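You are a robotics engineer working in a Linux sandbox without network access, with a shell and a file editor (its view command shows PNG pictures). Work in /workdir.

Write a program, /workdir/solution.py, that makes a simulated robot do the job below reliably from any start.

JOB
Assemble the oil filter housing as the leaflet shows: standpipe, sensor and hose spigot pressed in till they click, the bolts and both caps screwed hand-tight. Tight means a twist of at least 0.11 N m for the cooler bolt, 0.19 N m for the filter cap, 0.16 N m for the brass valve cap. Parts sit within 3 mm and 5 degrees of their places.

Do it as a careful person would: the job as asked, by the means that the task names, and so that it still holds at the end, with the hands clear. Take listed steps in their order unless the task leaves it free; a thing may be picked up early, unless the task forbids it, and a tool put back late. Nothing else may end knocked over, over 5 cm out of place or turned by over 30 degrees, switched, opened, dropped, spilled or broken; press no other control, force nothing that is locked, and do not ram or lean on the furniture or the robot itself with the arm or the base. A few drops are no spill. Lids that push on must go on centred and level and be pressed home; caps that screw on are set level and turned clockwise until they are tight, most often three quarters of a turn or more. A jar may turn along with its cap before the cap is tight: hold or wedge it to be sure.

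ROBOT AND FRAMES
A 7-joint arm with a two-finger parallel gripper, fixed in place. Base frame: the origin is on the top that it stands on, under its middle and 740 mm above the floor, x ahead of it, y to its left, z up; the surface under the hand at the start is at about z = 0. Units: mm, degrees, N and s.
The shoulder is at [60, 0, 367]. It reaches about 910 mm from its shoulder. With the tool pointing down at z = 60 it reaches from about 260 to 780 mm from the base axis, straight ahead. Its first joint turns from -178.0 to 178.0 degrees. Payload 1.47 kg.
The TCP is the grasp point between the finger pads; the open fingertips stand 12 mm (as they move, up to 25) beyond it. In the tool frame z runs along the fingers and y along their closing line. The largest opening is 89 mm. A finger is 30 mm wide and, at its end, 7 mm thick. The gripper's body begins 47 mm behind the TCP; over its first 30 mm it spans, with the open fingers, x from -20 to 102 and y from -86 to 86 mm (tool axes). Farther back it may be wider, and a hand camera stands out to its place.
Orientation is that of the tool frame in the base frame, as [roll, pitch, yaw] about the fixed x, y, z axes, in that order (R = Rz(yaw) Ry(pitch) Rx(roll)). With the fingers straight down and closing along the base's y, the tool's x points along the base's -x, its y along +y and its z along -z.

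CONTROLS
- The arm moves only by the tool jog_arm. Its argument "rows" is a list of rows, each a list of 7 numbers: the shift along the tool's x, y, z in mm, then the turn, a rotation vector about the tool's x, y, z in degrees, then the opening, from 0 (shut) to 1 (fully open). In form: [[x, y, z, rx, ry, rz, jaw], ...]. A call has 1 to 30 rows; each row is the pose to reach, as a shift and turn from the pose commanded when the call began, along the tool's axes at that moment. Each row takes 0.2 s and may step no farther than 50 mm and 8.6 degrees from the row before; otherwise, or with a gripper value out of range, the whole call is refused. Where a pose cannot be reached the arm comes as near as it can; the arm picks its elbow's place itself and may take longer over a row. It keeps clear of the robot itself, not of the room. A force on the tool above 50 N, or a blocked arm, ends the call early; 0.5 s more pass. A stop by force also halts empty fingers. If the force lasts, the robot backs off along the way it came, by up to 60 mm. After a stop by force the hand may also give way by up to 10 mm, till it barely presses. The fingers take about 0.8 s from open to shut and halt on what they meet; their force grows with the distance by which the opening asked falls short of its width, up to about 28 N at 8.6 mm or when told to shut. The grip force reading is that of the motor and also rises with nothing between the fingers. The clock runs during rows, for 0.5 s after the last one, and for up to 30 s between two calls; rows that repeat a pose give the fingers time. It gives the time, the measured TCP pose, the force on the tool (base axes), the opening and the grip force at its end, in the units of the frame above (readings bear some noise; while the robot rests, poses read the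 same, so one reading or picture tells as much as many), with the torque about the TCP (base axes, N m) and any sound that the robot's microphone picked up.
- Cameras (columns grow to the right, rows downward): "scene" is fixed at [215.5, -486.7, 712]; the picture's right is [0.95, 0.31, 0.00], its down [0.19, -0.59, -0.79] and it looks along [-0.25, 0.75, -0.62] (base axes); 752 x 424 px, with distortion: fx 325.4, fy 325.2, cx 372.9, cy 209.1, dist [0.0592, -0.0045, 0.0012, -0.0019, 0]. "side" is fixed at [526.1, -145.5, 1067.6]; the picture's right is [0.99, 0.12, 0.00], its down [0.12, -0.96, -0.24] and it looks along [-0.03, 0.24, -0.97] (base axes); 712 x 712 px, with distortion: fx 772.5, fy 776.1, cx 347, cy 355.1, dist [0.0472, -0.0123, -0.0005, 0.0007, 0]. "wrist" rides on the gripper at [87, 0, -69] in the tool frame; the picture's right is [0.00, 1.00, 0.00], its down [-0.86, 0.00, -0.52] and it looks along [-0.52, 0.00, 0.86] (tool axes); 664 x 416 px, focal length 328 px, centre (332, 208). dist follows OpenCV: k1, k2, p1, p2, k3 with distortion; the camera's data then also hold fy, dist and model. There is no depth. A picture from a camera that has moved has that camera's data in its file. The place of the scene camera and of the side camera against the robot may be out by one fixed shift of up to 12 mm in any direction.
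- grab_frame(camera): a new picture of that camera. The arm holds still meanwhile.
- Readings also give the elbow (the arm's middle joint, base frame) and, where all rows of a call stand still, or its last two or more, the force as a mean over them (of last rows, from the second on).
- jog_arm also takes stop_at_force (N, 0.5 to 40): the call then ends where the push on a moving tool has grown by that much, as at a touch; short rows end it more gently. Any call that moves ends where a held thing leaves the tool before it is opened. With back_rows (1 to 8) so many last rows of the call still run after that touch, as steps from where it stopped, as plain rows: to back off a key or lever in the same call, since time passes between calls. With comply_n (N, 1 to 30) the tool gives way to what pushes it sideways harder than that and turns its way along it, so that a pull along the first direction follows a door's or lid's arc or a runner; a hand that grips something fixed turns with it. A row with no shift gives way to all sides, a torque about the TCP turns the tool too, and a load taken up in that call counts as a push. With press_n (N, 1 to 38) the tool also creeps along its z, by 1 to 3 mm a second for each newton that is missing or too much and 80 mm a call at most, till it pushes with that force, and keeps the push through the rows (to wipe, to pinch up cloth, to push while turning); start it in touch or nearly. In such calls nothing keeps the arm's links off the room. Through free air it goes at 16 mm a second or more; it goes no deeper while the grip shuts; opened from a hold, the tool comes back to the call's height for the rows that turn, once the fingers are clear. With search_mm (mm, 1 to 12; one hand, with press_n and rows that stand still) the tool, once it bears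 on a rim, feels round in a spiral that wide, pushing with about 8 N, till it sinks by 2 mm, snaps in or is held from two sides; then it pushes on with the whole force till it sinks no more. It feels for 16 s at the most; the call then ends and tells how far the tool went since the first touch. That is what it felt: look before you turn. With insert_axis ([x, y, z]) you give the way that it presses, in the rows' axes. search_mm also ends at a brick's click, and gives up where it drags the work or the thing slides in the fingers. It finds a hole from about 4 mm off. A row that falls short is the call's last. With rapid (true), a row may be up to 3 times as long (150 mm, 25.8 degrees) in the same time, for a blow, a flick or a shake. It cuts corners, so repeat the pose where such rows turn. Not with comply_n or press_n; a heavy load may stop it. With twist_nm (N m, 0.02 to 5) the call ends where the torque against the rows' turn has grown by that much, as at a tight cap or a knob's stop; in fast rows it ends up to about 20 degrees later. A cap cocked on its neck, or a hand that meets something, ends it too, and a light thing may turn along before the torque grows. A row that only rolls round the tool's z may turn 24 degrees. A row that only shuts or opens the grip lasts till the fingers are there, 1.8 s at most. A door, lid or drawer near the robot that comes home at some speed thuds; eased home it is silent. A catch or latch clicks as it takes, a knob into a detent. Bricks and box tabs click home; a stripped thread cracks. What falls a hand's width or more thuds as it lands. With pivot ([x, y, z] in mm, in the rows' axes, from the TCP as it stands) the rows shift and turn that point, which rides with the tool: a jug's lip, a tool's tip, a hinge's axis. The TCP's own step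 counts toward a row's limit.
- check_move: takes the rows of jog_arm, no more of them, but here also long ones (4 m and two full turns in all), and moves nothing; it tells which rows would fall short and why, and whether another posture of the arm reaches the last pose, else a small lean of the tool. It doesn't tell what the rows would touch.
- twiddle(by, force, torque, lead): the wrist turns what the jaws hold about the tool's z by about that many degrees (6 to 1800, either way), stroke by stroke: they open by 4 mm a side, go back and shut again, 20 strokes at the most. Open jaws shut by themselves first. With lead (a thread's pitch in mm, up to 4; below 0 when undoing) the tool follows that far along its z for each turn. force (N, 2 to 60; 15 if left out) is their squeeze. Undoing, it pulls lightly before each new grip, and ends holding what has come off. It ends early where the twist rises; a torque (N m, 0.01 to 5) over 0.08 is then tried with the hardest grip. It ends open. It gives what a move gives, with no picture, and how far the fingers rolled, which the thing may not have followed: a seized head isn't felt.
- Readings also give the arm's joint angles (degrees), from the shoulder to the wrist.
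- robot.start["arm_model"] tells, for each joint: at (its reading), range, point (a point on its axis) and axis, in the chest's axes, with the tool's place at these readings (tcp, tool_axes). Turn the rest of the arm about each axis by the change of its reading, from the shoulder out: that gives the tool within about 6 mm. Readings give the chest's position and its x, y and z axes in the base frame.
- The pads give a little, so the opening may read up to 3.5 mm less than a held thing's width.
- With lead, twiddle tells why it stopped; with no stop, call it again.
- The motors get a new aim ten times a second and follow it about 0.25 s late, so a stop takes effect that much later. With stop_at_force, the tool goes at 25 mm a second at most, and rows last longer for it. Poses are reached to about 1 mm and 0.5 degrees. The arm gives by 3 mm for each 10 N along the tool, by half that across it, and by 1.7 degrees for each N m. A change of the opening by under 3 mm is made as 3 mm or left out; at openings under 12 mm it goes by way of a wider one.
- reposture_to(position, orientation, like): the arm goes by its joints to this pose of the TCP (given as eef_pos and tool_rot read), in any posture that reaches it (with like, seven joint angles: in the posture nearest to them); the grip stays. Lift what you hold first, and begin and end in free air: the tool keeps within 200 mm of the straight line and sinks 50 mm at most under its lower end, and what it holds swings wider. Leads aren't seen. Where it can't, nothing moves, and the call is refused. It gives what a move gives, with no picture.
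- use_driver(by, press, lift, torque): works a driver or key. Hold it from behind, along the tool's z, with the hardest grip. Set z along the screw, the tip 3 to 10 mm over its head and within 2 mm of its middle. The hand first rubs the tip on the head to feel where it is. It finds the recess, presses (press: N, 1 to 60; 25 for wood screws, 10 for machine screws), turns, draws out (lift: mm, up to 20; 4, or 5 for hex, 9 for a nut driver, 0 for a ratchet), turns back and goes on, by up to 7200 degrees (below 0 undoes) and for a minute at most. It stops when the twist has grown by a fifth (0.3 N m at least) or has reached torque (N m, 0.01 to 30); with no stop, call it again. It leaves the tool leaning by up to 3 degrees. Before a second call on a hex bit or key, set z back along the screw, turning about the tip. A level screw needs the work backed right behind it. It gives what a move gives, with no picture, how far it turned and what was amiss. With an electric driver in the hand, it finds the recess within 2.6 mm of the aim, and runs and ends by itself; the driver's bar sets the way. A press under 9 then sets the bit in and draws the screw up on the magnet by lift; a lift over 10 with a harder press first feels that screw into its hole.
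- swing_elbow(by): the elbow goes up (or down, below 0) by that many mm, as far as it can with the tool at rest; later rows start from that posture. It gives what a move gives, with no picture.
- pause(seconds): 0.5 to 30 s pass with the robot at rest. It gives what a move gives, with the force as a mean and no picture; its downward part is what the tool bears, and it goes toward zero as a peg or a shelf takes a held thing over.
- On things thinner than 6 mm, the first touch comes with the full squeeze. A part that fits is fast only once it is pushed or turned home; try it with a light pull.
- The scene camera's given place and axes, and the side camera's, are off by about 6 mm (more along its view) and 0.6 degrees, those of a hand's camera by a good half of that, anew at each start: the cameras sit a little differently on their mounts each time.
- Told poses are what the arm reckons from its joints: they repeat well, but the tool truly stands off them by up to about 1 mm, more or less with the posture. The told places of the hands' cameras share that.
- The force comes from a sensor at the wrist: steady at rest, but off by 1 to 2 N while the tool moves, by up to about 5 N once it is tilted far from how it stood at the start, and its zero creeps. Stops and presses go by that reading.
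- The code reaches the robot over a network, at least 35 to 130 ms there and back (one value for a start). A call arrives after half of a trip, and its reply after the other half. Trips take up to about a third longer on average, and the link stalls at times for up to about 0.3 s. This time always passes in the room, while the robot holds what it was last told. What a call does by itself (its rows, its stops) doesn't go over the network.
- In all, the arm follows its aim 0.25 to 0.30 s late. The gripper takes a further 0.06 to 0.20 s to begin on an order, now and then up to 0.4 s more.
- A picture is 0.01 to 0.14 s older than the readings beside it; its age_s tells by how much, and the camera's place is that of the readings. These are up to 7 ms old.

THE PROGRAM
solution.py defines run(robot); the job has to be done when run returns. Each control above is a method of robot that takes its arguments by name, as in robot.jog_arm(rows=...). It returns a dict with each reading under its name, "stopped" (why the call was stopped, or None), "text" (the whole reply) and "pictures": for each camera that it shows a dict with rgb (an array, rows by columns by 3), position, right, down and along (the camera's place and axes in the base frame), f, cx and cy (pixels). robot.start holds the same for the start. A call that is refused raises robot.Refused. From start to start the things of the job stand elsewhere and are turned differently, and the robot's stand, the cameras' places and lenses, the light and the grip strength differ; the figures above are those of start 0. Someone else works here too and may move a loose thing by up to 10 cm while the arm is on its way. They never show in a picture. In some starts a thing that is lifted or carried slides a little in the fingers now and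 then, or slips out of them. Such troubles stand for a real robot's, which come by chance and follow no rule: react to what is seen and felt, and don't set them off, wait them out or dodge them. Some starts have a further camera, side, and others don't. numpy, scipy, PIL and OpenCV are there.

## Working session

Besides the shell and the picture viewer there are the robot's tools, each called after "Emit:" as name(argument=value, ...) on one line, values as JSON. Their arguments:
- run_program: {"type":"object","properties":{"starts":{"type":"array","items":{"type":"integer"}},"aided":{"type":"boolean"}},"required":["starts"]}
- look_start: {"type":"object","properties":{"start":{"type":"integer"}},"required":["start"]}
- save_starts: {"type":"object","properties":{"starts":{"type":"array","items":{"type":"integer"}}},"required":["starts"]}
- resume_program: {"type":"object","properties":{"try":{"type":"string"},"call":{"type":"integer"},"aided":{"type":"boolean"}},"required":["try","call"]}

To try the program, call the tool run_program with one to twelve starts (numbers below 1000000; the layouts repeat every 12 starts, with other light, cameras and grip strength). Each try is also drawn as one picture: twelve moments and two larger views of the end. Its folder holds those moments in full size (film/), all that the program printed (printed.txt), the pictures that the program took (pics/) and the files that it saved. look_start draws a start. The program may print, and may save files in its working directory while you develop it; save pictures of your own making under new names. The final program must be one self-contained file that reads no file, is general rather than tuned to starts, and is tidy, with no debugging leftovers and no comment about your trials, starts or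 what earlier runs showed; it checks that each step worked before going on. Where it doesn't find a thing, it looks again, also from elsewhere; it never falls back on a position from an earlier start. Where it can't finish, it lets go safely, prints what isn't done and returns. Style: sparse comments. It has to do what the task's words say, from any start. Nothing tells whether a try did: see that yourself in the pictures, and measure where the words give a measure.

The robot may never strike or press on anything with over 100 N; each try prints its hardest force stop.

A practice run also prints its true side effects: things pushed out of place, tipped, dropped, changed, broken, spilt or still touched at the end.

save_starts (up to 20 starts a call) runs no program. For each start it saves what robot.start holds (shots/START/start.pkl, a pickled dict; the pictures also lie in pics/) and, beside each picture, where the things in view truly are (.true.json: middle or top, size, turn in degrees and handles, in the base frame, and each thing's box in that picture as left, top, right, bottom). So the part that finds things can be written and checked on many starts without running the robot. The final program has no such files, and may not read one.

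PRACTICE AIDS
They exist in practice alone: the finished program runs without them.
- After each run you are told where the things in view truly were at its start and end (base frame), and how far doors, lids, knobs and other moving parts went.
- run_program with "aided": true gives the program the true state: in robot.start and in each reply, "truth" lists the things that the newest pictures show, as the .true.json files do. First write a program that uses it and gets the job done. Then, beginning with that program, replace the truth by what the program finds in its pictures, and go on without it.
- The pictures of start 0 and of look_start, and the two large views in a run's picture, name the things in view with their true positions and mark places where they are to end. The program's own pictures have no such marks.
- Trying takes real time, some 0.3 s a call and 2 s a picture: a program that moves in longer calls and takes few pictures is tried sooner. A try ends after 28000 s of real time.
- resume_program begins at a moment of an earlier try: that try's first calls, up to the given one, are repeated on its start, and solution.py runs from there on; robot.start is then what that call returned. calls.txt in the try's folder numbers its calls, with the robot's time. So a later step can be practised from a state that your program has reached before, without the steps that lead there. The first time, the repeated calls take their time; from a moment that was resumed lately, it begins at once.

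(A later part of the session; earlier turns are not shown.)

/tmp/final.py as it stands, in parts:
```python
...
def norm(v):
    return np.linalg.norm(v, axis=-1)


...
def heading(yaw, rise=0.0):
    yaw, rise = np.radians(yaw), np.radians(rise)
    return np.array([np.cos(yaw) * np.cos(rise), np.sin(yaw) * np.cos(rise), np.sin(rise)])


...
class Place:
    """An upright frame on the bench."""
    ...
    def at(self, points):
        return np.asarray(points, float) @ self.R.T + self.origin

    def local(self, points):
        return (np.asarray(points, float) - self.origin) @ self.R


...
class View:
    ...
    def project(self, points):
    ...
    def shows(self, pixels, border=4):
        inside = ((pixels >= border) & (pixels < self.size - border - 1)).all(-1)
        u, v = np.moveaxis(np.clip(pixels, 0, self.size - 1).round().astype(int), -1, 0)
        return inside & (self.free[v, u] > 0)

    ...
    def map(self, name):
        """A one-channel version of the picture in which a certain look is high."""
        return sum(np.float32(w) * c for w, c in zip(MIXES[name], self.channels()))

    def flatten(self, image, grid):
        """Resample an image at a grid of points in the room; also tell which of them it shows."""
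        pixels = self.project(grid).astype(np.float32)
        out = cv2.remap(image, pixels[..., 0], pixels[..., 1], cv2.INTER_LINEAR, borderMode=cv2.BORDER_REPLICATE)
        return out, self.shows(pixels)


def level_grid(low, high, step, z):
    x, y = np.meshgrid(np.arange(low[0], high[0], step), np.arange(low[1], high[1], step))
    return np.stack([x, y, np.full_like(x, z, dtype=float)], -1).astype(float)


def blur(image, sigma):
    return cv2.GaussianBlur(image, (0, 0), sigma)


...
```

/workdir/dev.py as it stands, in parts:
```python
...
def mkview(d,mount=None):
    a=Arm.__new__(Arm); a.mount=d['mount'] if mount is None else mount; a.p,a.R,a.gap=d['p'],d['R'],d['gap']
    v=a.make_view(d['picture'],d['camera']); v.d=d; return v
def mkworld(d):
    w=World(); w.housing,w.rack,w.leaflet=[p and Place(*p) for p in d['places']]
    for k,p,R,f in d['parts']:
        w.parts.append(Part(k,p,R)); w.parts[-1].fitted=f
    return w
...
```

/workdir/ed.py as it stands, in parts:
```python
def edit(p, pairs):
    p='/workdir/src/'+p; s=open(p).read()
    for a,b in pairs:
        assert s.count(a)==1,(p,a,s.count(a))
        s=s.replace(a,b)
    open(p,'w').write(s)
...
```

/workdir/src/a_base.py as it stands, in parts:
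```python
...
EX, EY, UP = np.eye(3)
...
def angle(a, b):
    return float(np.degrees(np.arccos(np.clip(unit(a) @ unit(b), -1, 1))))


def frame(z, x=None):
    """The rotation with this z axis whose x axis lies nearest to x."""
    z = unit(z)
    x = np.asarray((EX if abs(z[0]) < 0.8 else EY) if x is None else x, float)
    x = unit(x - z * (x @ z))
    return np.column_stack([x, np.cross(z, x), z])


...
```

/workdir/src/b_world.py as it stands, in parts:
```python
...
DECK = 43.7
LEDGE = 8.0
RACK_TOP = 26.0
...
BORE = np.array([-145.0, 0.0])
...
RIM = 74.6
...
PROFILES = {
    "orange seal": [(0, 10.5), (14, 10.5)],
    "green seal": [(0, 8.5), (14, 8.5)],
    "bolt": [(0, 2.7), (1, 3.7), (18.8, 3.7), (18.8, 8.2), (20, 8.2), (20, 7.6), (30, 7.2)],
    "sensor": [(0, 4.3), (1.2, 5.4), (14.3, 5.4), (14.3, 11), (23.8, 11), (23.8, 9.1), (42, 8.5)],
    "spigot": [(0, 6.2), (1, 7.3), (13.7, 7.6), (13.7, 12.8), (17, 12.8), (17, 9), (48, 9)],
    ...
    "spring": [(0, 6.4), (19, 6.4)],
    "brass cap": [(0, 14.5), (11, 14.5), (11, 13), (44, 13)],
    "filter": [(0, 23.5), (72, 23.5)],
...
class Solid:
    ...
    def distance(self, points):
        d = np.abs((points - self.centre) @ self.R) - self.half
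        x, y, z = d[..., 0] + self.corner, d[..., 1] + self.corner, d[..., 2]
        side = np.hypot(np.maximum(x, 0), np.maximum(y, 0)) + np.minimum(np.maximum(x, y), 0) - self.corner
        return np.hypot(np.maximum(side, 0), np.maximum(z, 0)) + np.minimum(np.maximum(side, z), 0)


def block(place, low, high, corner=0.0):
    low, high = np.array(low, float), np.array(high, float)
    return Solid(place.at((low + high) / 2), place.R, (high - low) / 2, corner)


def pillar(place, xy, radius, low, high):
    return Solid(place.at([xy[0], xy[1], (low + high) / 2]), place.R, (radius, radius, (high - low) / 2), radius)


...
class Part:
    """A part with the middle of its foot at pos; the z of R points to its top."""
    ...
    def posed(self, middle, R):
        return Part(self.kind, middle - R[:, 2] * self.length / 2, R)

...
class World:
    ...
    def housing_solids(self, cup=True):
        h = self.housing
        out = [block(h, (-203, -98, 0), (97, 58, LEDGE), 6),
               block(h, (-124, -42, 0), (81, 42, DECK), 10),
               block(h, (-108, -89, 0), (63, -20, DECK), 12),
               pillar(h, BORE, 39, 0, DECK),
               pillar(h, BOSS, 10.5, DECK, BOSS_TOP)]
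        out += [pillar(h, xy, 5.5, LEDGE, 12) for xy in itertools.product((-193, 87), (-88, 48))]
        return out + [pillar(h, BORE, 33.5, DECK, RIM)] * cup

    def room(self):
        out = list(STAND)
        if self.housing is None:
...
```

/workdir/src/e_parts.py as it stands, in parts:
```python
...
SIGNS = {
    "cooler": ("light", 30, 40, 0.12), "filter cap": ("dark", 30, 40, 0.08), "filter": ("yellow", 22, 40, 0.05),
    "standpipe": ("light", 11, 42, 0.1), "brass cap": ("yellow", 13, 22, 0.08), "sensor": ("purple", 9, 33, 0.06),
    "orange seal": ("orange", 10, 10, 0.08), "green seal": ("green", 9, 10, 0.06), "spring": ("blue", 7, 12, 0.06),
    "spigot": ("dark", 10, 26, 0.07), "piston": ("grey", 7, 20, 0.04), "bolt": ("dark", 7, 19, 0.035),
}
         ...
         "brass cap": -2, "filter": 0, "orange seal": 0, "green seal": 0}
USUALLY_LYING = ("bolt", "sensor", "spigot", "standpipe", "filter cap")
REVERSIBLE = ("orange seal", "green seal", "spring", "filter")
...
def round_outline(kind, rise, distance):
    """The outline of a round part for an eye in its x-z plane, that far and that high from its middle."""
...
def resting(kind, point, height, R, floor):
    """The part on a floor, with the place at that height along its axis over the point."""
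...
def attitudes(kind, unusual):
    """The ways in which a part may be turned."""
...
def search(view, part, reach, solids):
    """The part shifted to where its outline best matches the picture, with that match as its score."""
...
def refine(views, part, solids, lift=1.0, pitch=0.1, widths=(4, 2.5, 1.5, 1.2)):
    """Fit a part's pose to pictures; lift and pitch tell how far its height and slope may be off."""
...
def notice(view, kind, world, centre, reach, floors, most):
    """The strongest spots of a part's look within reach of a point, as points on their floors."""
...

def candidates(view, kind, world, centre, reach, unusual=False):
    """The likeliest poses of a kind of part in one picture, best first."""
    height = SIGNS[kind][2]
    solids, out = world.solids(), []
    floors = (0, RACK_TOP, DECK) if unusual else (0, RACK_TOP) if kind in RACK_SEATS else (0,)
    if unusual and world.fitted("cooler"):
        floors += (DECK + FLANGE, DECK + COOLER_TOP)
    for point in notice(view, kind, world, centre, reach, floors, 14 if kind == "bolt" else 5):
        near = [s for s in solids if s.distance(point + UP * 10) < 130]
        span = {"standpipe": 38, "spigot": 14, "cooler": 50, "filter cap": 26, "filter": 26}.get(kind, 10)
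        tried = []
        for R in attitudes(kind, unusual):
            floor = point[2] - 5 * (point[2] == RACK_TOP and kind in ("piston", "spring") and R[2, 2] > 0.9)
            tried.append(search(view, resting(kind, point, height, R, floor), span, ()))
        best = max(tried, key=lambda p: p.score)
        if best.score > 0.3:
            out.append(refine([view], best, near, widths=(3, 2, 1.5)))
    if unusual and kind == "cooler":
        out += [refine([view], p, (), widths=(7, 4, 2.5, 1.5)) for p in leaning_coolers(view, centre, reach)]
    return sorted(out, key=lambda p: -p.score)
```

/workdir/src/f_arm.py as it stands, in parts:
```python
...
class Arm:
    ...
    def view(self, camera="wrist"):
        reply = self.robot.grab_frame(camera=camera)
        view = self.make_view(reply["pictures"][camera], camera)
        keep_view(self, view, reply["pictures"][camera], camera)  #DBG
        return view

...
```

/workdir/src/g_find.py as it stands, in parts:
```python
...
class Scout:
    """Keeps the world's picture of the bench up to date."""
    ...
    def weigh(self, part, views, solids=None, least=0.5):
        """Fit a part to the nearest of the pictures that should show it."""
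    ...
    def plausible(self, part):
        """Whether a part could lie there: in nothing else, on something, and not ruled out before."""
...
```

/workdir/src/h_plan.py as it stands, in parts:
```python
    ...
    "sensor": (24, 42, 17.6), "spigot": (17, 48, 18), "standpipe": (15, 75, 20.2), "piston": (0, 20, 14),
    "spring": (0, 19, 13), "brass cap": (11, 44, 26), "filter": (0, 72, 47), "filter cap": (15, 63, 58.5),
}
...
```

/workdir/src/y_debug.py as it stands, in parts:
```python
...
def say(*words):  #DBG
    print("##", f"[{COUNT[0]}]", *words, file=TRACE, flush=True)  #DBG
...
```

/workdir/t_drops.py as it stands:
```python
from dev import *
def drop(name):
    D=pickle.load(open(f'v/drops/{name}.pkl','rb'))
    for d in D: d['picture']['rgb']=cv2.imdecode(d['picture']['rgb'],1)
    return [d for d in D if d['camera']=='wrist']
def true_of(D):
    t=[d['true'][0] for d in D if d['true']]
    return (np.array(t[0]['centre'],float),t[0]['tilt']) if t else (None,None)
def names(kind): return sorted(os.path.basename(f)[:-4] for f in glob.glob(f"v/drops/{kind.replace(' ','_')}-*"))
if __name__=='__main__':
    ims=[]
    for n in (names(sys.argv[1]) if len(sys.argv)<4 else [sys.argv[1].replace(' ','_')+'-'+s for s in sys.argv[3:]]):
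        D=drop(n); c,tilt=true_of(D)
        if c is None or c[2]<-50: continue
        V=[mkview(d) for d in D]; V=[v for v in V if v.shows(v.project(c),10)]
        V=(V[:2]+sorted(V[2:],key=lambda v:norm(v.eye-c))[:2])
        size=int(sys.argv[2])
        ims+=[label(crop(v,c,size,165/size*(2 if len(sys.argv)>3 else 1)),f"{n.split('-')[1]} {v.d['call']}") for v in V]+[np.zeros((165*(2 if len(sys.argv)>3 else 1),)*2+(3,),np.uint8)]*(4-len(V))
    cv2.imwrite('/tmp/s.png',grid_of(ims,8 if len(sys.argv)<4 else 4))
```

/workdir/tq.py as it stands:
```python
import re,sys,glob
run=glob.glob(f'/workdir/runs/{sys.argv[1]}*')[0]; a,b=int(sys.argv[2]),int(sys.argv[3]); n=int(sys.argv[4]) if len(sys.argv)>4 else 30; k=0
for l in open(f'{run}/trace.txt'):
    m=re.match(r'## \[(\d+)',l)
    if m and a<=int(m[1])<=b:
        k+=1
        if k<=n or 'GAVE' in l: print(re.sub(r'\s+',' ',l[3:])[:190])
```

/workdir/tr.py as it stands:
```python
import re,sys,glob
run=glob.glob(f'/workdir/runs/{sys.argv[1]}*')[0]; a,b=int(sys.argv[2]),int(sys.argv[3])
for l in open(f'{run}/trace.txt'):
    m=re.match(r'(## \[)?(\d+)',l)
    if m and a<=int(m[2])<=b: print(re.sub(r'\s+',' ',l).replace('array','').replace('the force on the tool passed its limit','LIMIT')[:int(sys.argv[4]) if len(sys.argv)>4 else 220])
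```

View /tmp/s.png

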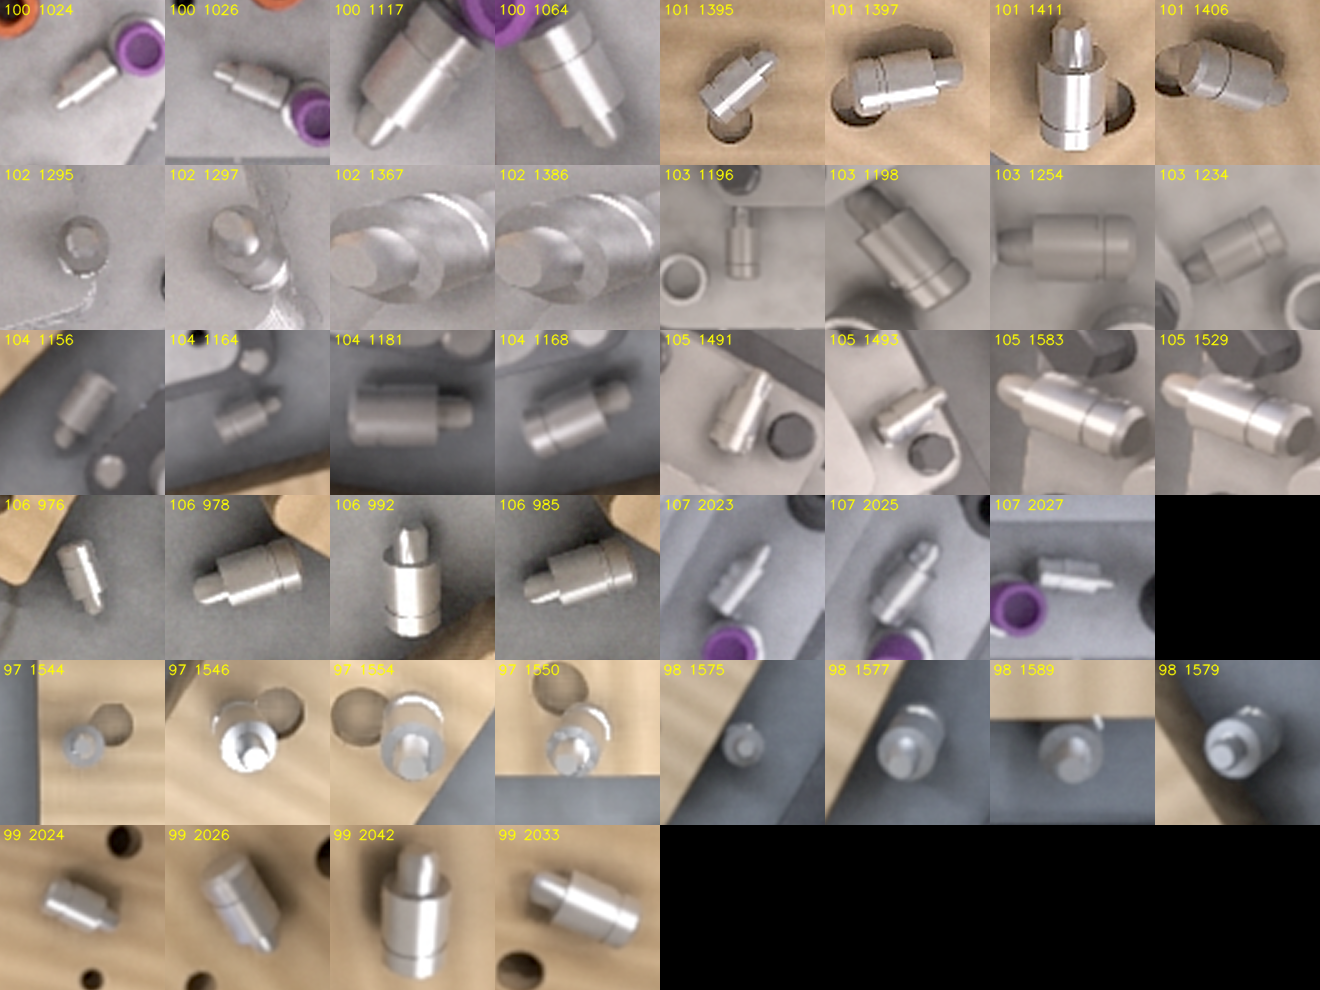

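```bash
cd /workdir && export OMP_NUM_THREADS=1 && cat > t_cand.py <<'E'
from t_drops import *
kind=sys.argv[1]; N=int(sys.argv[2])
for n in (names(kind) if len(sys.argv)<4 else [kind.replace(' ','_')+'-'+s for s in sys.argv[3:]]):
    D=drop(n); c,tilt=true_of(D)
    if c is None or c[2]<-50: continue
    w=mkworld(D[0]); s=Scout.__new__(Scout); s.world=w; s.ghosts=[]
    V=[v for v in map(mkview,D) if v.shows(v.project(c),10) and norm(v.eye-c)>170][:N]; row=[]; t0=time.time()
    for v in V:
        C=[p for p in candidates(v,kind,w,w.housing.at(D[0]['at']*(1,1,0)) if norm((w.housing.at(D[0]['at'])-c)[:2])<150 else c*(1,1,0),170,True) if p.score>.45]
        C=[s.weigh(p,V) for p in C]; C=[p for p in C if s.plausible(p)]
        good=[p.score for p in C if norm(p.middle-c)<(5 if kind in('piston','spring') else 15)]; bad=[p.score for p in C if norm(p.middle-c)>=(5 if kind in('piston','spring') else 15)]
        row.append(f"{max(good,default=0):.2f}/{max(bad,default=0):.2f}")
    print(n,tilt,w.housing.local(c).round(),*row,f"{(time.time()-t0)/max(1,len(V)):.1f}s")
E
python3 t_cand.py piston 4
```

```text
piston-100 90 [-42. -58.  51.] 0.00/0.61 0.00/0.49 0.00/0.56 0.00/0.00 0.3s
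piston-101 90 [167.  28.  33.] 0.79/0.64 0.00/0.67 0.79/0.00 0.79/0.48 0.4s
piston-102 0 [ 36. -14. 105.] 0.00/0.00 0.00/0.00 0.00/0.50 0.00/0.00 0.2s
piston-103 91 [-66. -55.  45.] 0.00/0.68 0.00/0.70 0.00/0.00 0.00/0.68 0.1s
piston-104 90 [111.  40.   7.] 0.00/0.46 0.59/0.63 0.00/0.66 0.00/0.00 0.3s
piston-105 90 [ 65. -10.  62.] 0.00/0.55 0.00/0.00 0.61/0.00 0.00/0.65 0.2s
piston-106 90 [117.  81.   7.] 0.00/0.76 0.70/0.58 0.00/0.51 0.00/0.54 0.5s
piston-107 90 [  4. -58.  51.] 0.00/0.64 0.00/0.61 0.00/0.52 0.3s
piston-97 0 [139.  74.  40.] 0.00/0.82 0.00/0.82 0.00/0.82 0.00/0.82 0.3s
piston-98 0 [126.   3.  14.] 0.93/0.56 0.74/0.71 0.93/0.00 0.93/0.00 0.3s
piston-99 90 [183.  12.  33.] 0.00/0.56 0.00/0.57 0.80/0.61 0.80/0.55 0.4s
```

```bash
cd /workdir && export OMP_NUM_THREADS=1 && python3 t_drops.py standpipe 170 105 107 && cp /tmp/s.png /tmp/a.png && python3 t_drops.py "filter cap" 200 103 106 && cp /tmp/s.png /tmp/b.png && python3 t_drops.py "brass cap" 90 101 100 && python3 -c "
import cv2,numpy as np
cv2.imwrite('/tmp/s.png',cv2.resize(np.vstack([cv2.imread(f'/tmp/{k}.png') for k in 'abs']),None,fx=.75,fy=.75,interpolation=cv2.INTER_AREA))"; cat src/f_arm.py
```

```text
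# ---------------------------------------------------------------- driving the arm

class Arm:
    """The robot, with its last readings and the pose it was last told."""

    def __init__(self, robot, world):
        self.robot, self.world = robot, world
        self.rng = np.random.default_rng(1)
        self.mount = np.zeros(6)
        self.load = None
        self.clicked = False
        self.read(robot.start)
        self.aim = (self.p, self.R)
        self.opening = self.gap

    def read(self, reply):
        self.reply = reply  #DBG
        self.p = np.array(reply["eef_pos"], float)
        self.R = Rotation.from_euler("xyz", reply["tool_rot"], degrees=True).as_matrix()
        self.q = np.array(reply["joint angles"], float)
        self.gap = float(reply["finger_gap"])
        self.force = np.array(reply["contact_force"], float)
        return reply

    def call(self, name, **arguments):
        before = self.p
        try:
            reply = self.read(getattr(self.robot, name)(**arguments))
        except self.robot.Refused as refusal:
            say("REFUSED", name, "from", self.q, "to", np.array(arguments.get("like", 0)), "p", self.p, np.array(arguments.get("position", 0)), self.load and self.load.kind)  #DBG
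            raise Failed(f"{name} was refused: {refusal}")
        trace(self, name, arguments)  #DBG
        self.clicked |= any("heard" in line and "snap" in line for line in reply["text"].splitlines())
        if self.load is not None and ("left the tool" in (reply["stopped"] or "") or self.gap < self.opening + 0.4):
            self.aim = (self.p, self.R)
            raise Dropped(self.load.kind, before, self.p)
        return reply

    def jog(self, poses, **options):
        """Run one row for each pose. Returns why the arm stopped early, or None."""
        p0, R0 = self.aim
        jaw = float(np.clip(self.opening / OPEN, 0, 1))
        rows = [[*map(float, R0.T @ (p - p0)), *map(float, turn_of(R0.T @ R)), jaw] for p, R in poses]
        stopped = self.call("jog_arm", rows=rows, **options)["stopped"]
        lost = stopped or "press_n" in options or norm(self.p - poses[-1][0]) > 14 + norm(self.force)
        self.aim = (self.p, self.R) if lost else poses[-1]
        return stopped

    def slide(self, p, R=None, step=25.0, rest=0, **options):
        """Move the tool along a straight line."""
        p0, R0 = self.aim
        spin = np.zeros(3) if R is None else turn_of(R @ R0.T)
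        count = int(np.clip(np.ceil(max(norm(p - p0) / step, norm(spin) / 6)), 1, 30 - rest))
        poses = [(p0 + (p - p0) * s, turn(spin * s) @ R0) for s in np.arange(1, count + 1) / count]
        return self.jog(poses + poses[-1:] * rest, **options)

    def lower(self, p, step, force=5.0):
        """Move along a line until something is touched. Tells whether it was."""
        while norm(p - self.aim[0]) > step * 28:
            if self.slide(self.aim[0] + unit(p - self.aim[0]) * step * 25, step=step, stop_at_force=force):
                return True
        return bool(self.slide(p, step=step, rest=1, stop_at_force=force))

    def relax(self):
        """Stop pushing: aim at where the tool is."""
        if norm(self.p - self.aim[0]) > 1.5:
            self.slide(self.p, step=5, rest=1)

    def back_out(self, move):
        """Leave the way that a move came in."""
        start = move.points[-1]
        offset = (self.aim[0] - start) * (1, 1, 0) if norm((self.aim[0] - start)[:2]) < 8 else 0
        for point, step in zip(move.points[-2::-1], (6, 15, 25)):
            if point[2] > self.aim[0][2] + 1:
                self.slide(point + offset, step=step)

    def set_gap(self, gap):
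        self.opening = float(np.clip(gap, 0, OPEN))
        self.jog([self.aim] * 3)

    def hand(self):
        return hand_balls(self.gap, self.load)

    def hop(self, q):
        p, R = (a[0] for a in tool_pose(q))
        orientation = Rotation.from_matrix(R @ turn((0.003, 0.004, 0))).as_euler("xyz", degrees=True)
        reply = self.call("reposture_to", position=p.tolist(), orientation=orientation.tolist(), like=q.tolist())
        stopped = reply["stopped"]
        self.aim = (self.p, self.R) if stopped else (p, R)
        if stopped:
            raise Failed(f"the arm was stopped on its way: {stopped}")

    def go(self, goal):
        """Go to a posture by short joint moves round whatever is known to be in the way."""
        for attempt, margin in enumerate((16.0, 24.0, 10.0, 12.0)):
            path = Router(self.world.solids(), self.hand(), self.rng, margin).route(self.q, goal)
            if path is None:
                continue
            try:
                for q in self.stages(path, 1.0 if attempt == 0 else 0.5):
                    self.hop(q)
                    if apart(self.q, q) > 45:
                        break
                else:
                    return
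            except Failed as trouble:
                print("  route:", trouble)  #DBG
                if isinstance(trouble, Dropped) or "refused" not in str(trouble):
                    raise
        raise Failed("there is no free way for the arm")

    @staticmethod
    def stages(path, scale):
        """Cut a path into hops so short that the arm goes them as planned."""
        for a, b in zip(path, path[1:]):
            for count in range(1, 20):
                q = a + np.linspace(0, 1, 2 * count + 1)[:, None] * (b - a)
                p = tool_pose(q)[0]
                bow = norm(p[1::2] - (p[:-1:2] + p[2::2]) / 2).max()
                if np.abs((b - a) * (1, 1, 1, 1, 0.8, 1, 0.5)).max() / count < 50 * scale and bow < 35 * scale:
                    break
            yield from q[2::2]

    def view(self, camera="wrist"):
        reply = self.robot.grab_frame(camera=camera)
        view = self.make_view(reply["pictures"][camera], camera)
        keep_view(self, view, reply["pictures"][camera], camera)  #DBG
        return view

    def make_view(self, picture, camera):
        if camera != "wrist":
            return View(picture)
        view = View(picture, self.mount)
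        R = view.told_axes @ CAMERA_AXES.T
        for x, y, z, r in finger_balls(self.gap):
            centre = view.told + R @ ((x, y, z) - CAMERA_AT)
            depth = (centre - view.eye) @ view.axes[:, 2]
            if depth > 25:
                size = (r + 2.2) * view.focal[0] / depth * norm(centre - view.eye) / depth
                cv2.circle(view.free, tuple(int(c) for c in view.project(centre).round()), int(size), 0, -1)
        return view

    def look(self, target, distance, slants=(0, 15, 30), prefer=lambda axes: 0, avoid=(), upper=25.0):
        """Take a picture of a point from about that distance, as nearly from the first slant as may be.

        prefer rates the camera's axes; avoid holds views whose line of sight is not to be repeated;
        the line of sight has to be free from upper mm off the point on.
        """
        solids = self.world.solids()
        poses, costs = [], []
        for slant, scale in itertools.product(slants, (1.0, 1.25, 1.6)):
            for bearing in range(0, 360, 30) if slant else (0,):
                sight = -heading(bearing, 90 - slant)
                eye = target - sight * distance * scale
                if hidden(target[None], eye, solids + [COLUMN], upper)[0]:
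                    continue
                again = sum(3 * max(0.0, 1 - angle(sight, target - v.eye) / 30) for v in avoid)
                for roll in range(0, 360, 30):
                    axes = frame(sight, heading(roll)) @ turn(-EX * 6)
                    R = axes @ CAMERA_AXES.T
                    poses.append((eye - R @ CAMERA_AT, R))
                    costs.append(abs(slant - slants[0]) / 14 + (scale - 1) * 4 + again + prefer(axes))
        if not poses:
            raise Failed("there is no line of sight")
        p, R = (np.array(a) for a in zip(*poses))
        q, cost = postures(p, R, 8.0)
        cost = cost + travel(self.q, q) / 90
        pick = cost.argmin(1)
        q, cost = q[np.arange(len(p)), pick], cost.min(1) + costs
        order = np.argsort(cost)[:np.isfinite(cost).sum()]
        tries = 0
        for i in range(0, len(order), 30):
            some = order[i:i + 30]
            for j in some[arm_clearance(q[some], solids + [BLANKET], self.hand()) > 12]:
                try:
                    self.go(q[j])
                    return self.view()
                except Failed:
                    tries += 1
                    if tries > 3:
                        raise
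        raise Failed("there is no place to look from")
```

View /tmp/s.png

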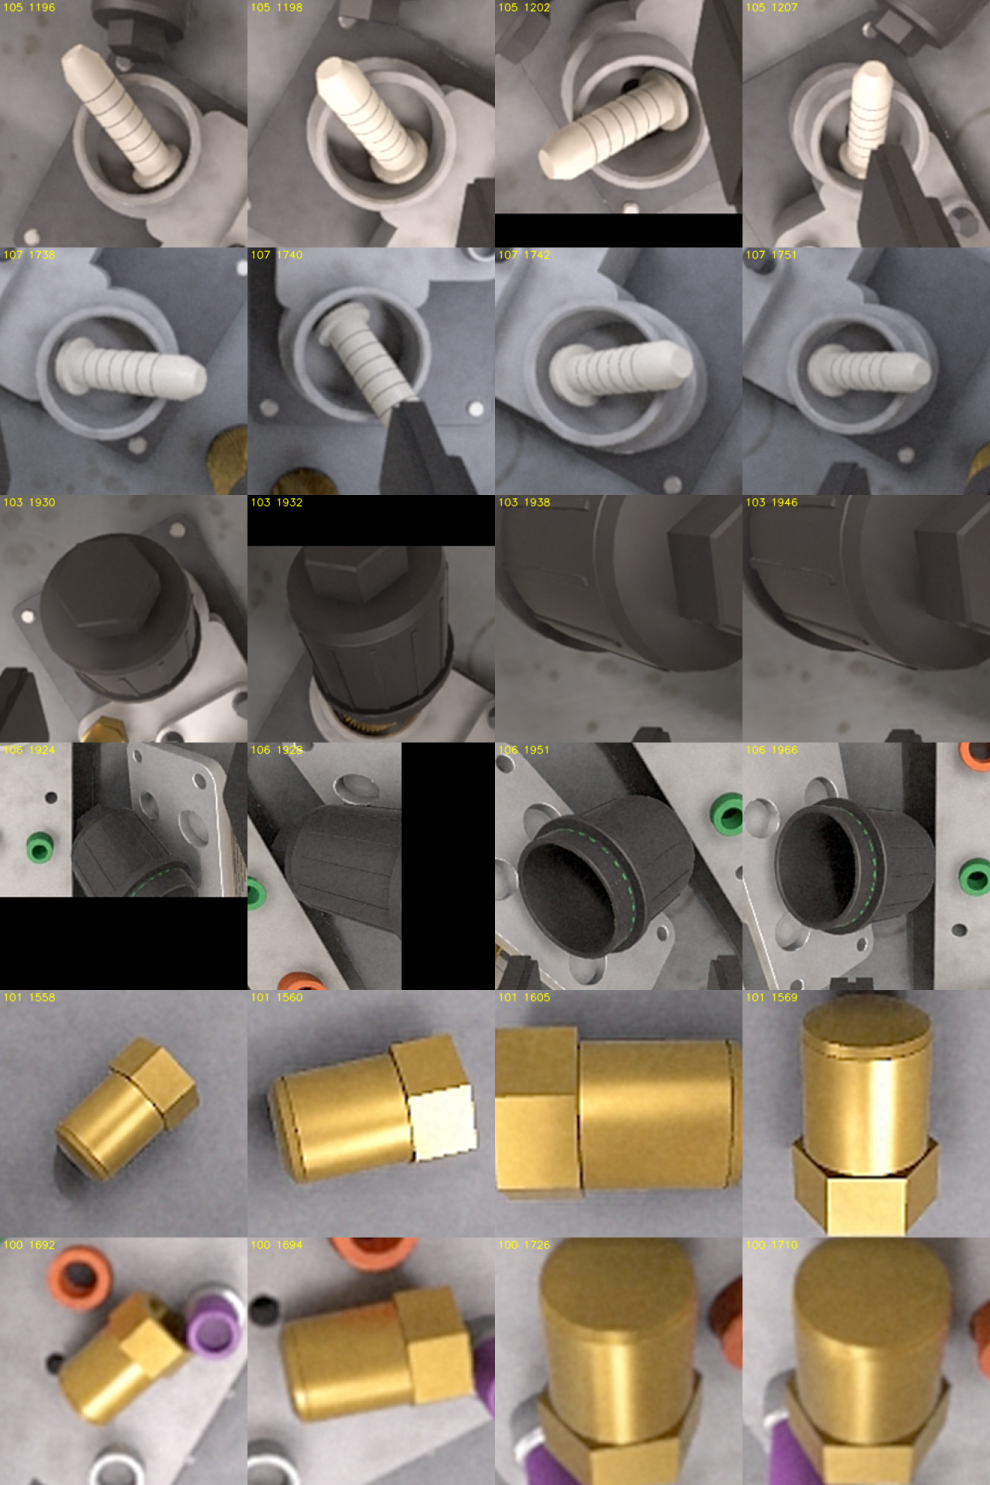

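```bash
cd /workdir && export OMP_NUM_THREADS=1 && grep -h "straightened" runs/03[01]_*/trace.txt | sed 's/.*straightened//' | tr '\n' ' '; echo; python3 tq.py 032_start96 1435 1480 12; python3 tq.py 032_start104 1804 1900 14; grep -h -B1 "straightened" runs/031_start8[5-8]/trace.txt | head -0; python3 tr.py 032_start96 1468 1474 200 | cut -c1-220; sed -n 1,58p src/a_base.py; python3 - <<'E'
from t_drops import *
for n in ('brass_cap-101','brass_cap-100'):
    D=drop(n); c,_=true_of(D); w=mkworld(D[0]); V=[v for v in map(mkview,D[:6]) if v.shows(v.project(c),10)]
    s=Scout.__new__(Scout); s.world=w; s.ghosts=[]
    for prof in ([(0,14.5),(11,14.5),(11,13),(44,13)],[(0,14.5),(13,14.5),(13,13),(44,13)],[(0,14.5),(14,14.5),(14,13),(44,13)],[(0,14.5),(15,14.5),(15,13),(44,13)],[(0,15),(14,15),(14,13),(42,13),(44,11.5)],[(0,14.5),(14,14.5),(14,13),(42,13),(44,11.5)]):
        PROFILES['brass cap']=prof; round_outline.cache_clear()
        p=max(candidates(V[0],'brass cap',w,c*(1,1,0),60,True),key=lambda p:p.score); p=s.weigh(p,V); f=s.weigh(p.posed(p.middle,frame(-p.axis,UP)),V)
        print(n,prof[1:],round(p.score,2),round(f.score,2),p.middle-c,round(90-angle(p.axis,UP),1))
E
```

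```text
 [8.0, 8.0]  [14.0, 14.0]  [8.2, 8.2]  [13.9, 13.9]  [8.0, 8.0]  [14.0, 14.0]  [8.0, 8.0]  [14.0, 14.0]  [8.1, 8.1]  [14.0, 14.0]  [8.1, 8.1]  [13.9, 13.9]  [8.1, 8.1]  [13.9, 13.9]  [8.1, 8.1]  [13.9, 13.9]  [8.1, 8.1]  [14.1, 14.1]  [8.0, 8.0]  [14.1, 14.1]  [8.1, 8.1]  [14.1, 14.1]  [8.0, 8.0]  [14.0, 14.0]  [8.1, 8.1]  [14.0, 14.0]  [8.0, 8.0]  [14.1, 14.1]  [8.0, 8.0]  [14.1, 14.1]  [8.0, 8.0]  [14.0, 14.0]  [7.9, 7.9]  [13.9, 13.9]  [8.0, 8.0]  [14.1, 14.1]  [8.0, 8.0]  [14.0, 14.0]  [7.9, 7.9]  [14.0, 14.0]  [8.2, 8.2]  [14.0, 14.0]  [8.1, 8.1]  [14.0, 14.0]  [8.1, 8.1]  [13.9, 13.9] 
[1435] INJECT piston at [ 69. -5. 138.] lean 1 
[1435] TROUBLE piston the piston slipped out of the fingers 
[1444] seat piston 0.69 [ 3.62 -0.28 0. ] 
[1446] seat piston 0.76 [ 2.39 -0.02 -0. ] 
[1446] found piston 0.76 3 [368.44 116.6 58. ] <truth [-596.4, -257.6, -791.0] tilt 90> 
[1458] straightened [3.6, 3.2] 
[1461] TROUBLE piston the part does not stand in its seat 
[1463] inspected piston 0.76 [ 2.88 -1.53 -0. ] rise 90 <truth [-596.9, -256.1, -791.0] tilt 90> 
[1474] straightened [4.4, 4.8] 
[1477] FITTED piston <truth [-594.0, -257.6, -791.0] tilt 90> t 2956.8 
[1477] PLAN spring 3.5 lean 24 to [-89. -68. 64.] 
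[1804] INJECT filter cap at [-153. 19. 197.] lean 43 
[1804] TROUBLE filter cap the filter cap slipped out of the fingers 
[1807] seat filter cap 0.71 [ 2.2 -2.43 -0. ] 
[1809] seat filter cap 0.51 [ 1.26 -3.05 -0. ] 
[1811] seat filter cap 0.56 [ 1.84 -2.55 -0. ] 
[1813] seat filter cap 0.58 [ 0.76 -2.59 0. ] 
[1816] seat filter cap 0.59 [ 0.91 -2.37 -0. ] 
[1818] seat filter cap 0.58 [-0.9 -0.69 0. ] 
[1823] seat filter cap 0.92 [ 2.26 0.83 -0. ] 
[1823] found filter cap 0.92 1 [-50.04 279.93 113. ] <truth [-3.0, -0.9, 0.0] tilt 0> 
[1832] screw grip 34.5 [-1.1 0.5 0.9] arc 90 [ 0.5 43.1 104.8 157.8 -56.6 52.5 -26.7] 
[1833] twiddle 90.0 None [-0.51 0.3 -0.82] [-1.2 1.1 0. ] [-0.19, -0.17, -0.04] 51.3 52.6 
[1835] twiddle 90.0 None [-0.41 0.2 -1.22] [-1.1 1.5 0.3] [-0.25, -0.16, -0.04] 54.3 53.1 
[1837] twiddle 90.0 None [-0.31 -0.7 -2.82] [-0.7 1.1 0.1] [-0.19, -0.09, -0.04] 50.7 52.8 
1468 2942.0 w2840 jog_arm (([ 0. , 0. , 10. , 0. , 0. , 0. , 0.27]), 5) {'stop_at_force': 5.0} p [365.6 116.7 90.9] F [-0.1 -0.4 -0.2] M [0.05, -0.04, -0.01] gap 24.1 0.1 
1469 2943.0 w2841 jog_arm (([ 0. , 0. , 0. , -0. , 0. , 0. , 0.27]), 2) {} p [365.6 116.6 91. ] F [-0.1 -0.1 0. ] M [0.0, -0.03, 0.0] gap 24.1 0.1 mean force: [-0.2, -0.1, -0.09] 
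1470 2944.8 w2842 jog_arm (([0. , 0. , 0. , 0. , 0. , 0. , 0.05]), 3) {} p [365.6 116.7 91. ] F [-0.4 -0.1 0. ] M [0.0, -0.07, 0.0] gap 4.4 0.0 mean force: [-0.19, -0.09, -0.06] 
1471 2946.4 w2842 jog_arm (([0. , 0. , 0. , 0. , 0. , 0. , 0.27]), 3) {} p [365.6 116.7 90.9] F [-0.2 -0.1 -0.1] M [0.01, -0.04, 0.0] gap 24.4 0.0 mean force: [-0.2, -0.07, -0.1] 
1472 2950.5 w2844 jog_arm (([ 0. , 0. , 0. , 0. , 0. , 90. , 0.27]), 17) {} p [365.5 116.7 90.7] F [-0.2 -0.1 -0.2] M [0.01, -0.05, -0.01] gap 24.4 0.0 
1473 2952.1 w2845 jog_arm (([0. , 0. , 0. , 0. , 0. , 0. , 0.05]), 3) {} p [365.5 116.7 90.7] F [-0.3 -0.2 -0.2] M [0.02, -0.07, 0.0] gap 4.8 0.0 mean force: [-0.27, -0.08, -0.14] 
1474 2953.7 w2846 jog_arm (([0. , 0. , 0. , 0. , 0. , 0. , 0.27]), 3) {} p [365.5 116.7 90.7] F [-0.2 -0.1 -0.3] M [0.02, -0.05, 0.0] gap 23.7 0.1 mean force: [-0.28, -0.04, -0.17] 
## [1474] straightened [4.4, 4.8] 
"""Assemble the oil filter housing in the leaflet's order.

Units are mm, degrees and N. A pose is a pair (position, rotation matrix) in the base frame.
"""
import copy
import functools
import itertools

import cv2
import numpy as np
from scipy.ndimage import map_coordinates
from scipy.optimize import least_squares
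from scipy.spatial.transform import Rotation

EX, EY, UP = np.eye(3)


class Failed(Exception):
    """A step did not work."""


class Dropped(Failed):
    """The held part has left the fingers, somewhere on the way from one point to another."""

    def __init__(self, kind, start, end):
        super().__init__(f"the {kind} slipped out of the fingers")
        self.where, self.spread = (start + end) / 2, norm(end - start) / 2


# ---------------------------------------------------------------- geometry

def norm(v):
    return np.linalg.norm(v, axis=-1)


def unit(v):
    v = np.asarray(v, float)
    return v / np.maximum(norm(v), 1e-9)[..., None]


def turn(vector):
    return Rotation.from_rotvec(np.asarray(vector, float), degrees=True).as_matrix()


def turn_of(R):
    return Rotation.from_matrix(R).as_rotvec(degrees=True)


def heading(yaw, rise=0.0):
    yaw, rise = np.radians(yaw), np.radians(rise)
    return np.array([np.cos(yaw) * np.cos(rise), np.sin(yaw) * np.cos(rise), np.sin(rise)])


def yaw_of(v):
    return float(np.degrees(np.arctan2(v[1], v[0])))


def angle(a, b):
brass_cap-101 [(11, 14.5), (11, 13), (44, 13)] 0.78 0.59 [0.13 0.39 1.09] -2.0
brass_cap-101 [(13, 14.5), (13, 13), (44, 13)] 0.84 0.62 [ 0.01 -0.26 -1.38] -2.5
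brass_cap-101 [(14, 14.5), (14, 13), (44, 13)] 0.84 0.6 [ 0.   -0.33 -1.43] -2.4
brass_cap-101 [(15, 14.5), (15, 13), (44, 13)] 0.83 0.6 [ 0.02 -0.41 -1.42] -2.4
brass_cap-101 [(14, 15), (14, 13), (42, 13), (44, 11.5)] 0.87 0.58 [-0.05 -0.1  -1.23] -1.3
brass_cap-101 [(14, 14.5), (14, 13), (42, 13), (44, 11.5)] 0.86 0.63 [0.21 0.04 1.18] -2.0
brass_cap-100 [(11, 14.5), (11, 13), (44, 13)] 0.78 0.69 [ 1.68  0.01 -2.14] -2.0
brass_cap-100 [(13, 14.5), (13, 13), (44, 13)] 0.79 0.7 [ 1.55  0.13 -2.11] -1.8
brass_cap-100 [(14, 14.5), (14, 13), (44, 13)] 0.8 0.69 [ 1.51  0.12 -2.13] -1.6
brass_cap-100 [(15, 14.5), (15, 13), (44, 13)] 0.81 0.68 [ 1.47  0.23 -2.02] -1.1
brass_cap-100 [(14, 15), (14, 13), (42, 13), (44, 11.5)] 0.83 0.62 [ 1.03  0.48 -1.67] -1.0
brass_cap-100 [(14, 14.5), (14, 13), (42, 13), (44, 11.5)] 0.85 0.69 [ 1.04  0.32 -1.9 ] -1.2
```

```bash
cd /workdir && cat ed.py && python3 - <<'E'
from ed import *
edit('b_world.py',[
('''"brass cap": [(0, 14.5), (11, 14.5), (11, 13), (44, 13)],''','''"brass cap": [(0, 14.5), (14, 14.5), (14, 13), (42, 13), (44, 11.5)],'''),
('''        out += [pillar(h, xy, 5.5, LEDGE, 12) for xy in itertools.product((-193, 87), (-88, 48))]
''','''        out += [pillar(h, xy, 5.5, LEDGE, 12) for xy in itertools.product((-193, 87), (-88, 48))]
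        if cup and any(p.lying and norm(h.local(p.middle)[:2] - BORE) < 25 for p in self.parts):
            walls = [Place(h.at((*BORE, 0)), yaw) for yaw in range(0, 360, 30)]
            return out + [block(wall, (29.5, -8.8, DECK), (33, 8.8, RIM)) for wall in walls]
'''),
])
edit('h_plan.py',[('''"brass cap": (11, 44, 26)''','''"brass cap": (14, 42, 26)''')])
edit('e_parts.py',[
('''USUALLY_LYING =''','''
# How a part leans when it has fallen on its seat: its middle's height and distance from the cup's axis, its slope.
PERCHES = {"standpipe": (74, 11, 35), "filter cap": (144, 21, 57)}

USUALLY_LYING ='''),
('''def candidates(view, kind, world, centre, reach, unusual=False):
    """The likeliest poses of a kind of part in one picture, best first."""
    height = SIGNS[kind][2]
    solids, out = world.solids(), []
''','''def changes(before, after, world):
    """The places that differ between two pictures from one pose, as points on their floors, strongest first."""
    centre = after.eye - after.axes[:, 2] * after.eye[2] / after.axes[2, 2]
    grid = level_grid(centre - 330, centre + 330, 1.0, DECK)
    (a, a_seen), (b, b_seen) = (view.flatten(view.map("light"), grid) for view in (before, after))
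    seen = cv2.erode(np.uint8(a_seen & b_seen), np.ones((9, 9)))
    b = b - blur((b - a) * seen, 14) / (blur(np.float32(seen), 14) + 1e-3)
    # A difference counts only where a shift by one pixel does not explain it.
    misfits = [np.maximum(x - cv2.dilate(y, None), cv2.erode(y, None) - x) for x, y in ((a, b), (b, a))]
    strength = blur(np.clip(np.maximum(*misfits) - 0.02, 0, 0.15) * seen, 5)
    peak = (strength >= cv2.dilate(strength, np.ones((25, 25)))) & (strength > 0.003)
    points = []
    for point in grid[peak][np.argsort(-strength[peak])[:5]]:
        sight = (point - after.eye) / (DECK - after.eye[2])
        ray = point + np.outer(np.arange(110, -1, -2.0) - DECK, sight)
        point = next(p for p in ray if p[2] < world.floor(p) + 10)
        points.append(np.array([point[0], point[1], world.floor(point)]))
    say("changes", np.sort(strength[peak])[::-1][:5] * 100, np.array(points).round().tolist())  #DBG
    return points


def pose_at(view, kind, point, solids, unusual):
    """The pose near a point on a floor that best matches a picture."""
    span = {"standpipe": 38, "spigot": 14, "cooler": 50, "filter cap": 26, "filter": 26}.get(kind, 10)
    tried = []
    for R in attitudes(kind, unusual):
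        floor = point[2] - 5 * (point[2] == RACK_TOP and kind in ("piston", "spring") and R[2, 2] > 0.9)
        tried.append(search(view, resting(kind, point, SIGNS[kind][2], R, floor), span, ()))
    best = max(tried, key=lambda p: p.score)
    near = [s for s in solids if s.distance(point + UP * 10) < 130]
    return refine([view], best, near, widths=(3, 2, 1.5)) if best.score > 0.3 else best


def perched(view, kind, housing):
    """The pose of a part leaning in or on the cup that best matches a picture."""
    height, off, rise = PERCHES[kind]
    tried = []
    for yaw in range(0, 360, 12):
        R = frame(heading(yaw, rise), UP)
        foot = housing.at((*BORE, height)) + heading(yaw) * off - R[:, 2] * PROFILES[kind][-1][0] / 2
        tried.append(search(view, Part(kind, foot, R), 6, ()))
    return refine([view], max(tried, key=lambda p: p.score), (), 1.0, 4.0)


def candidates(view, kind, world, centre, reach, unusual=False):
    """The likeliest poses of a kind of part in one picture, best first."""
    solids = world.solids()
'''),
('''    for point in notice(view, kind, world, centre, reach, floors, 14 if kind == "bolt" else 5):
        near = [s for s in solids if s.distance(point + UP * 10) < 130]
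        span = {"standpipe": 38, "spigot": 14, "cooler": 50, "filter cap": 26, "filter": 26}.get(kind, 10)
        tried = []
        for R in attitudes(kind, unusual):
            floor = point[2] - 5 * (point[2] == RACK_TOP and kind in ("piston", "spring") and R[2, 2] > 0.9)
            tried.append(search(view, resting(kind, point, height, R, floor), span, ()))
        best = max(tried, key=lambda p: p.score)
        if best.score > 0.3:
            out.append(refine([view], best, near, widths=(3, 2, 1.5)))
''','''    points = notice(view, kind, world, centre, reach, floors, 14 if kind == "bolt" else 5)
    out = [pose_at(view, kind, point, solids, unusual) for point in points]
    if unusual and kind in PERCHES:
        out.append(perched(view, kind, world.housing))
'''),
])
E
export OMP_NUM_THREADS=1; python3 - <<'E'
from t_drops import *
for kind,ns in (('standpipe','105 107 106 96 100 101'),('filter cap','103 104 106 100 98')):
  for n in ns.split():
    D=drop(kind.replace(' ','_')+'-'+n); c,tilt=true_of(D); w=mkworld(D[0]); s=Scout.__new__(Scout); s.world=w; s.ghosts=[]
    V=[mkview(d) for d in D[:5]]; row=[]
    for v in V[:4]:
        p=perched(v,kind,w.housing); q=s.weigh(p,V); row.append(f"{p.score:.2f}/{q.score:.2f} {norm(q.middle-c):.0f}mm {angle(q.axis,UP):.0f} {int(s.plausible(q))} |")
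    print(kind,n,tilt,*row)
E
```

```text
def edit(p, pairs):
    p='/workdir/src/'+p; s=open(p).read()
    for a,b in pairs:
        assert s.count(a)==1,(p,a,s.count(a))
        s=s.replace(a,b)
    open(p,'w').write(s)
def between(p,a,b,new):
    p='/workdir/src/'+p; s=open(p).read()
    i=s.index(a); j=s.index(b,i); open(p,'w').write(s[:i]+new+s[j:])
standpipe 105 54 0.81/0.76 1mm 55 1 | 0.94/0.76 1mm 55 1 | 0.80/0.74 1mm 54 1 | 0.87/0.92 1mm 56 1 |
standpipe 107 56 0.95/0.97 1mm 57 1 | 0.74/0.97 1mm 57 1 | 0.94/0.97 1mm 57 1 | 0.74/0.97 1mm 57 1 |
standpipe 106 95 0.19/0.38 44mm 55 1 | 0.47/0.46 48mm 51 1 | 0.56/0.40 45mm 51 1 | 0.41/0.00 66mm 56 1 |
standpipe 96 95 0.45/0.28 114mm 55 1 | 0.40/0.18 131mm 55 1 | 0.44/0.38 121mm 54 1 | 0.00/0.00 136mm 55 1 |
standpipe 100 95 0.00/0.00 199mm 55 1 | 0.00/0.00 199mm 55 1 | 0.00/0.00 199mm 55 1 | 0.37/0.00 197mm 55 1 |
standpipe 101 95 0.45/0.00 321mm 56 1 | 0.52/0.46 318mm 51 1 | 0.00/0.33 316mm 55 1 | 0.48/0.29 330mm 54 1 |
filter cap 103 29 0.95/0.66 1mm 27 0 | 0.86/0.66 1mm 29 0 | 0.50/0.47 11mm 33 0 | 0.79/0.63 21mm 33 0 |
filter cap 104 37 0.84/0.77 2mm 33 0 | 0.82/0.77 3mm 32 0 | 0.84/0.77 2mm 33 0 | 0.69/0.75 2mm 32 0 |
filter cap 106 146 0.58/0.46 162mm 31 1 | 0.53/0.52 159mm 35 0 | 0.71/0.50 158mm 31 0 | 0.44/0.54 169mm 33 0 |
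filter cap 100 95 0.67/0.50 227mm 33 0 | 0.52/0.47 240mm 35 0 | 0.22/0.51 235mm 31 0 | 0.58/0.51 235mm 34 0 |
filter cap 98 95 0.68/0.69 257mm 31 0 | 0.00/0.00 268mm 33 0 | 0.00/0.00 268mm 33 0 | 0.00/0.00 268mm 33 0 |
```

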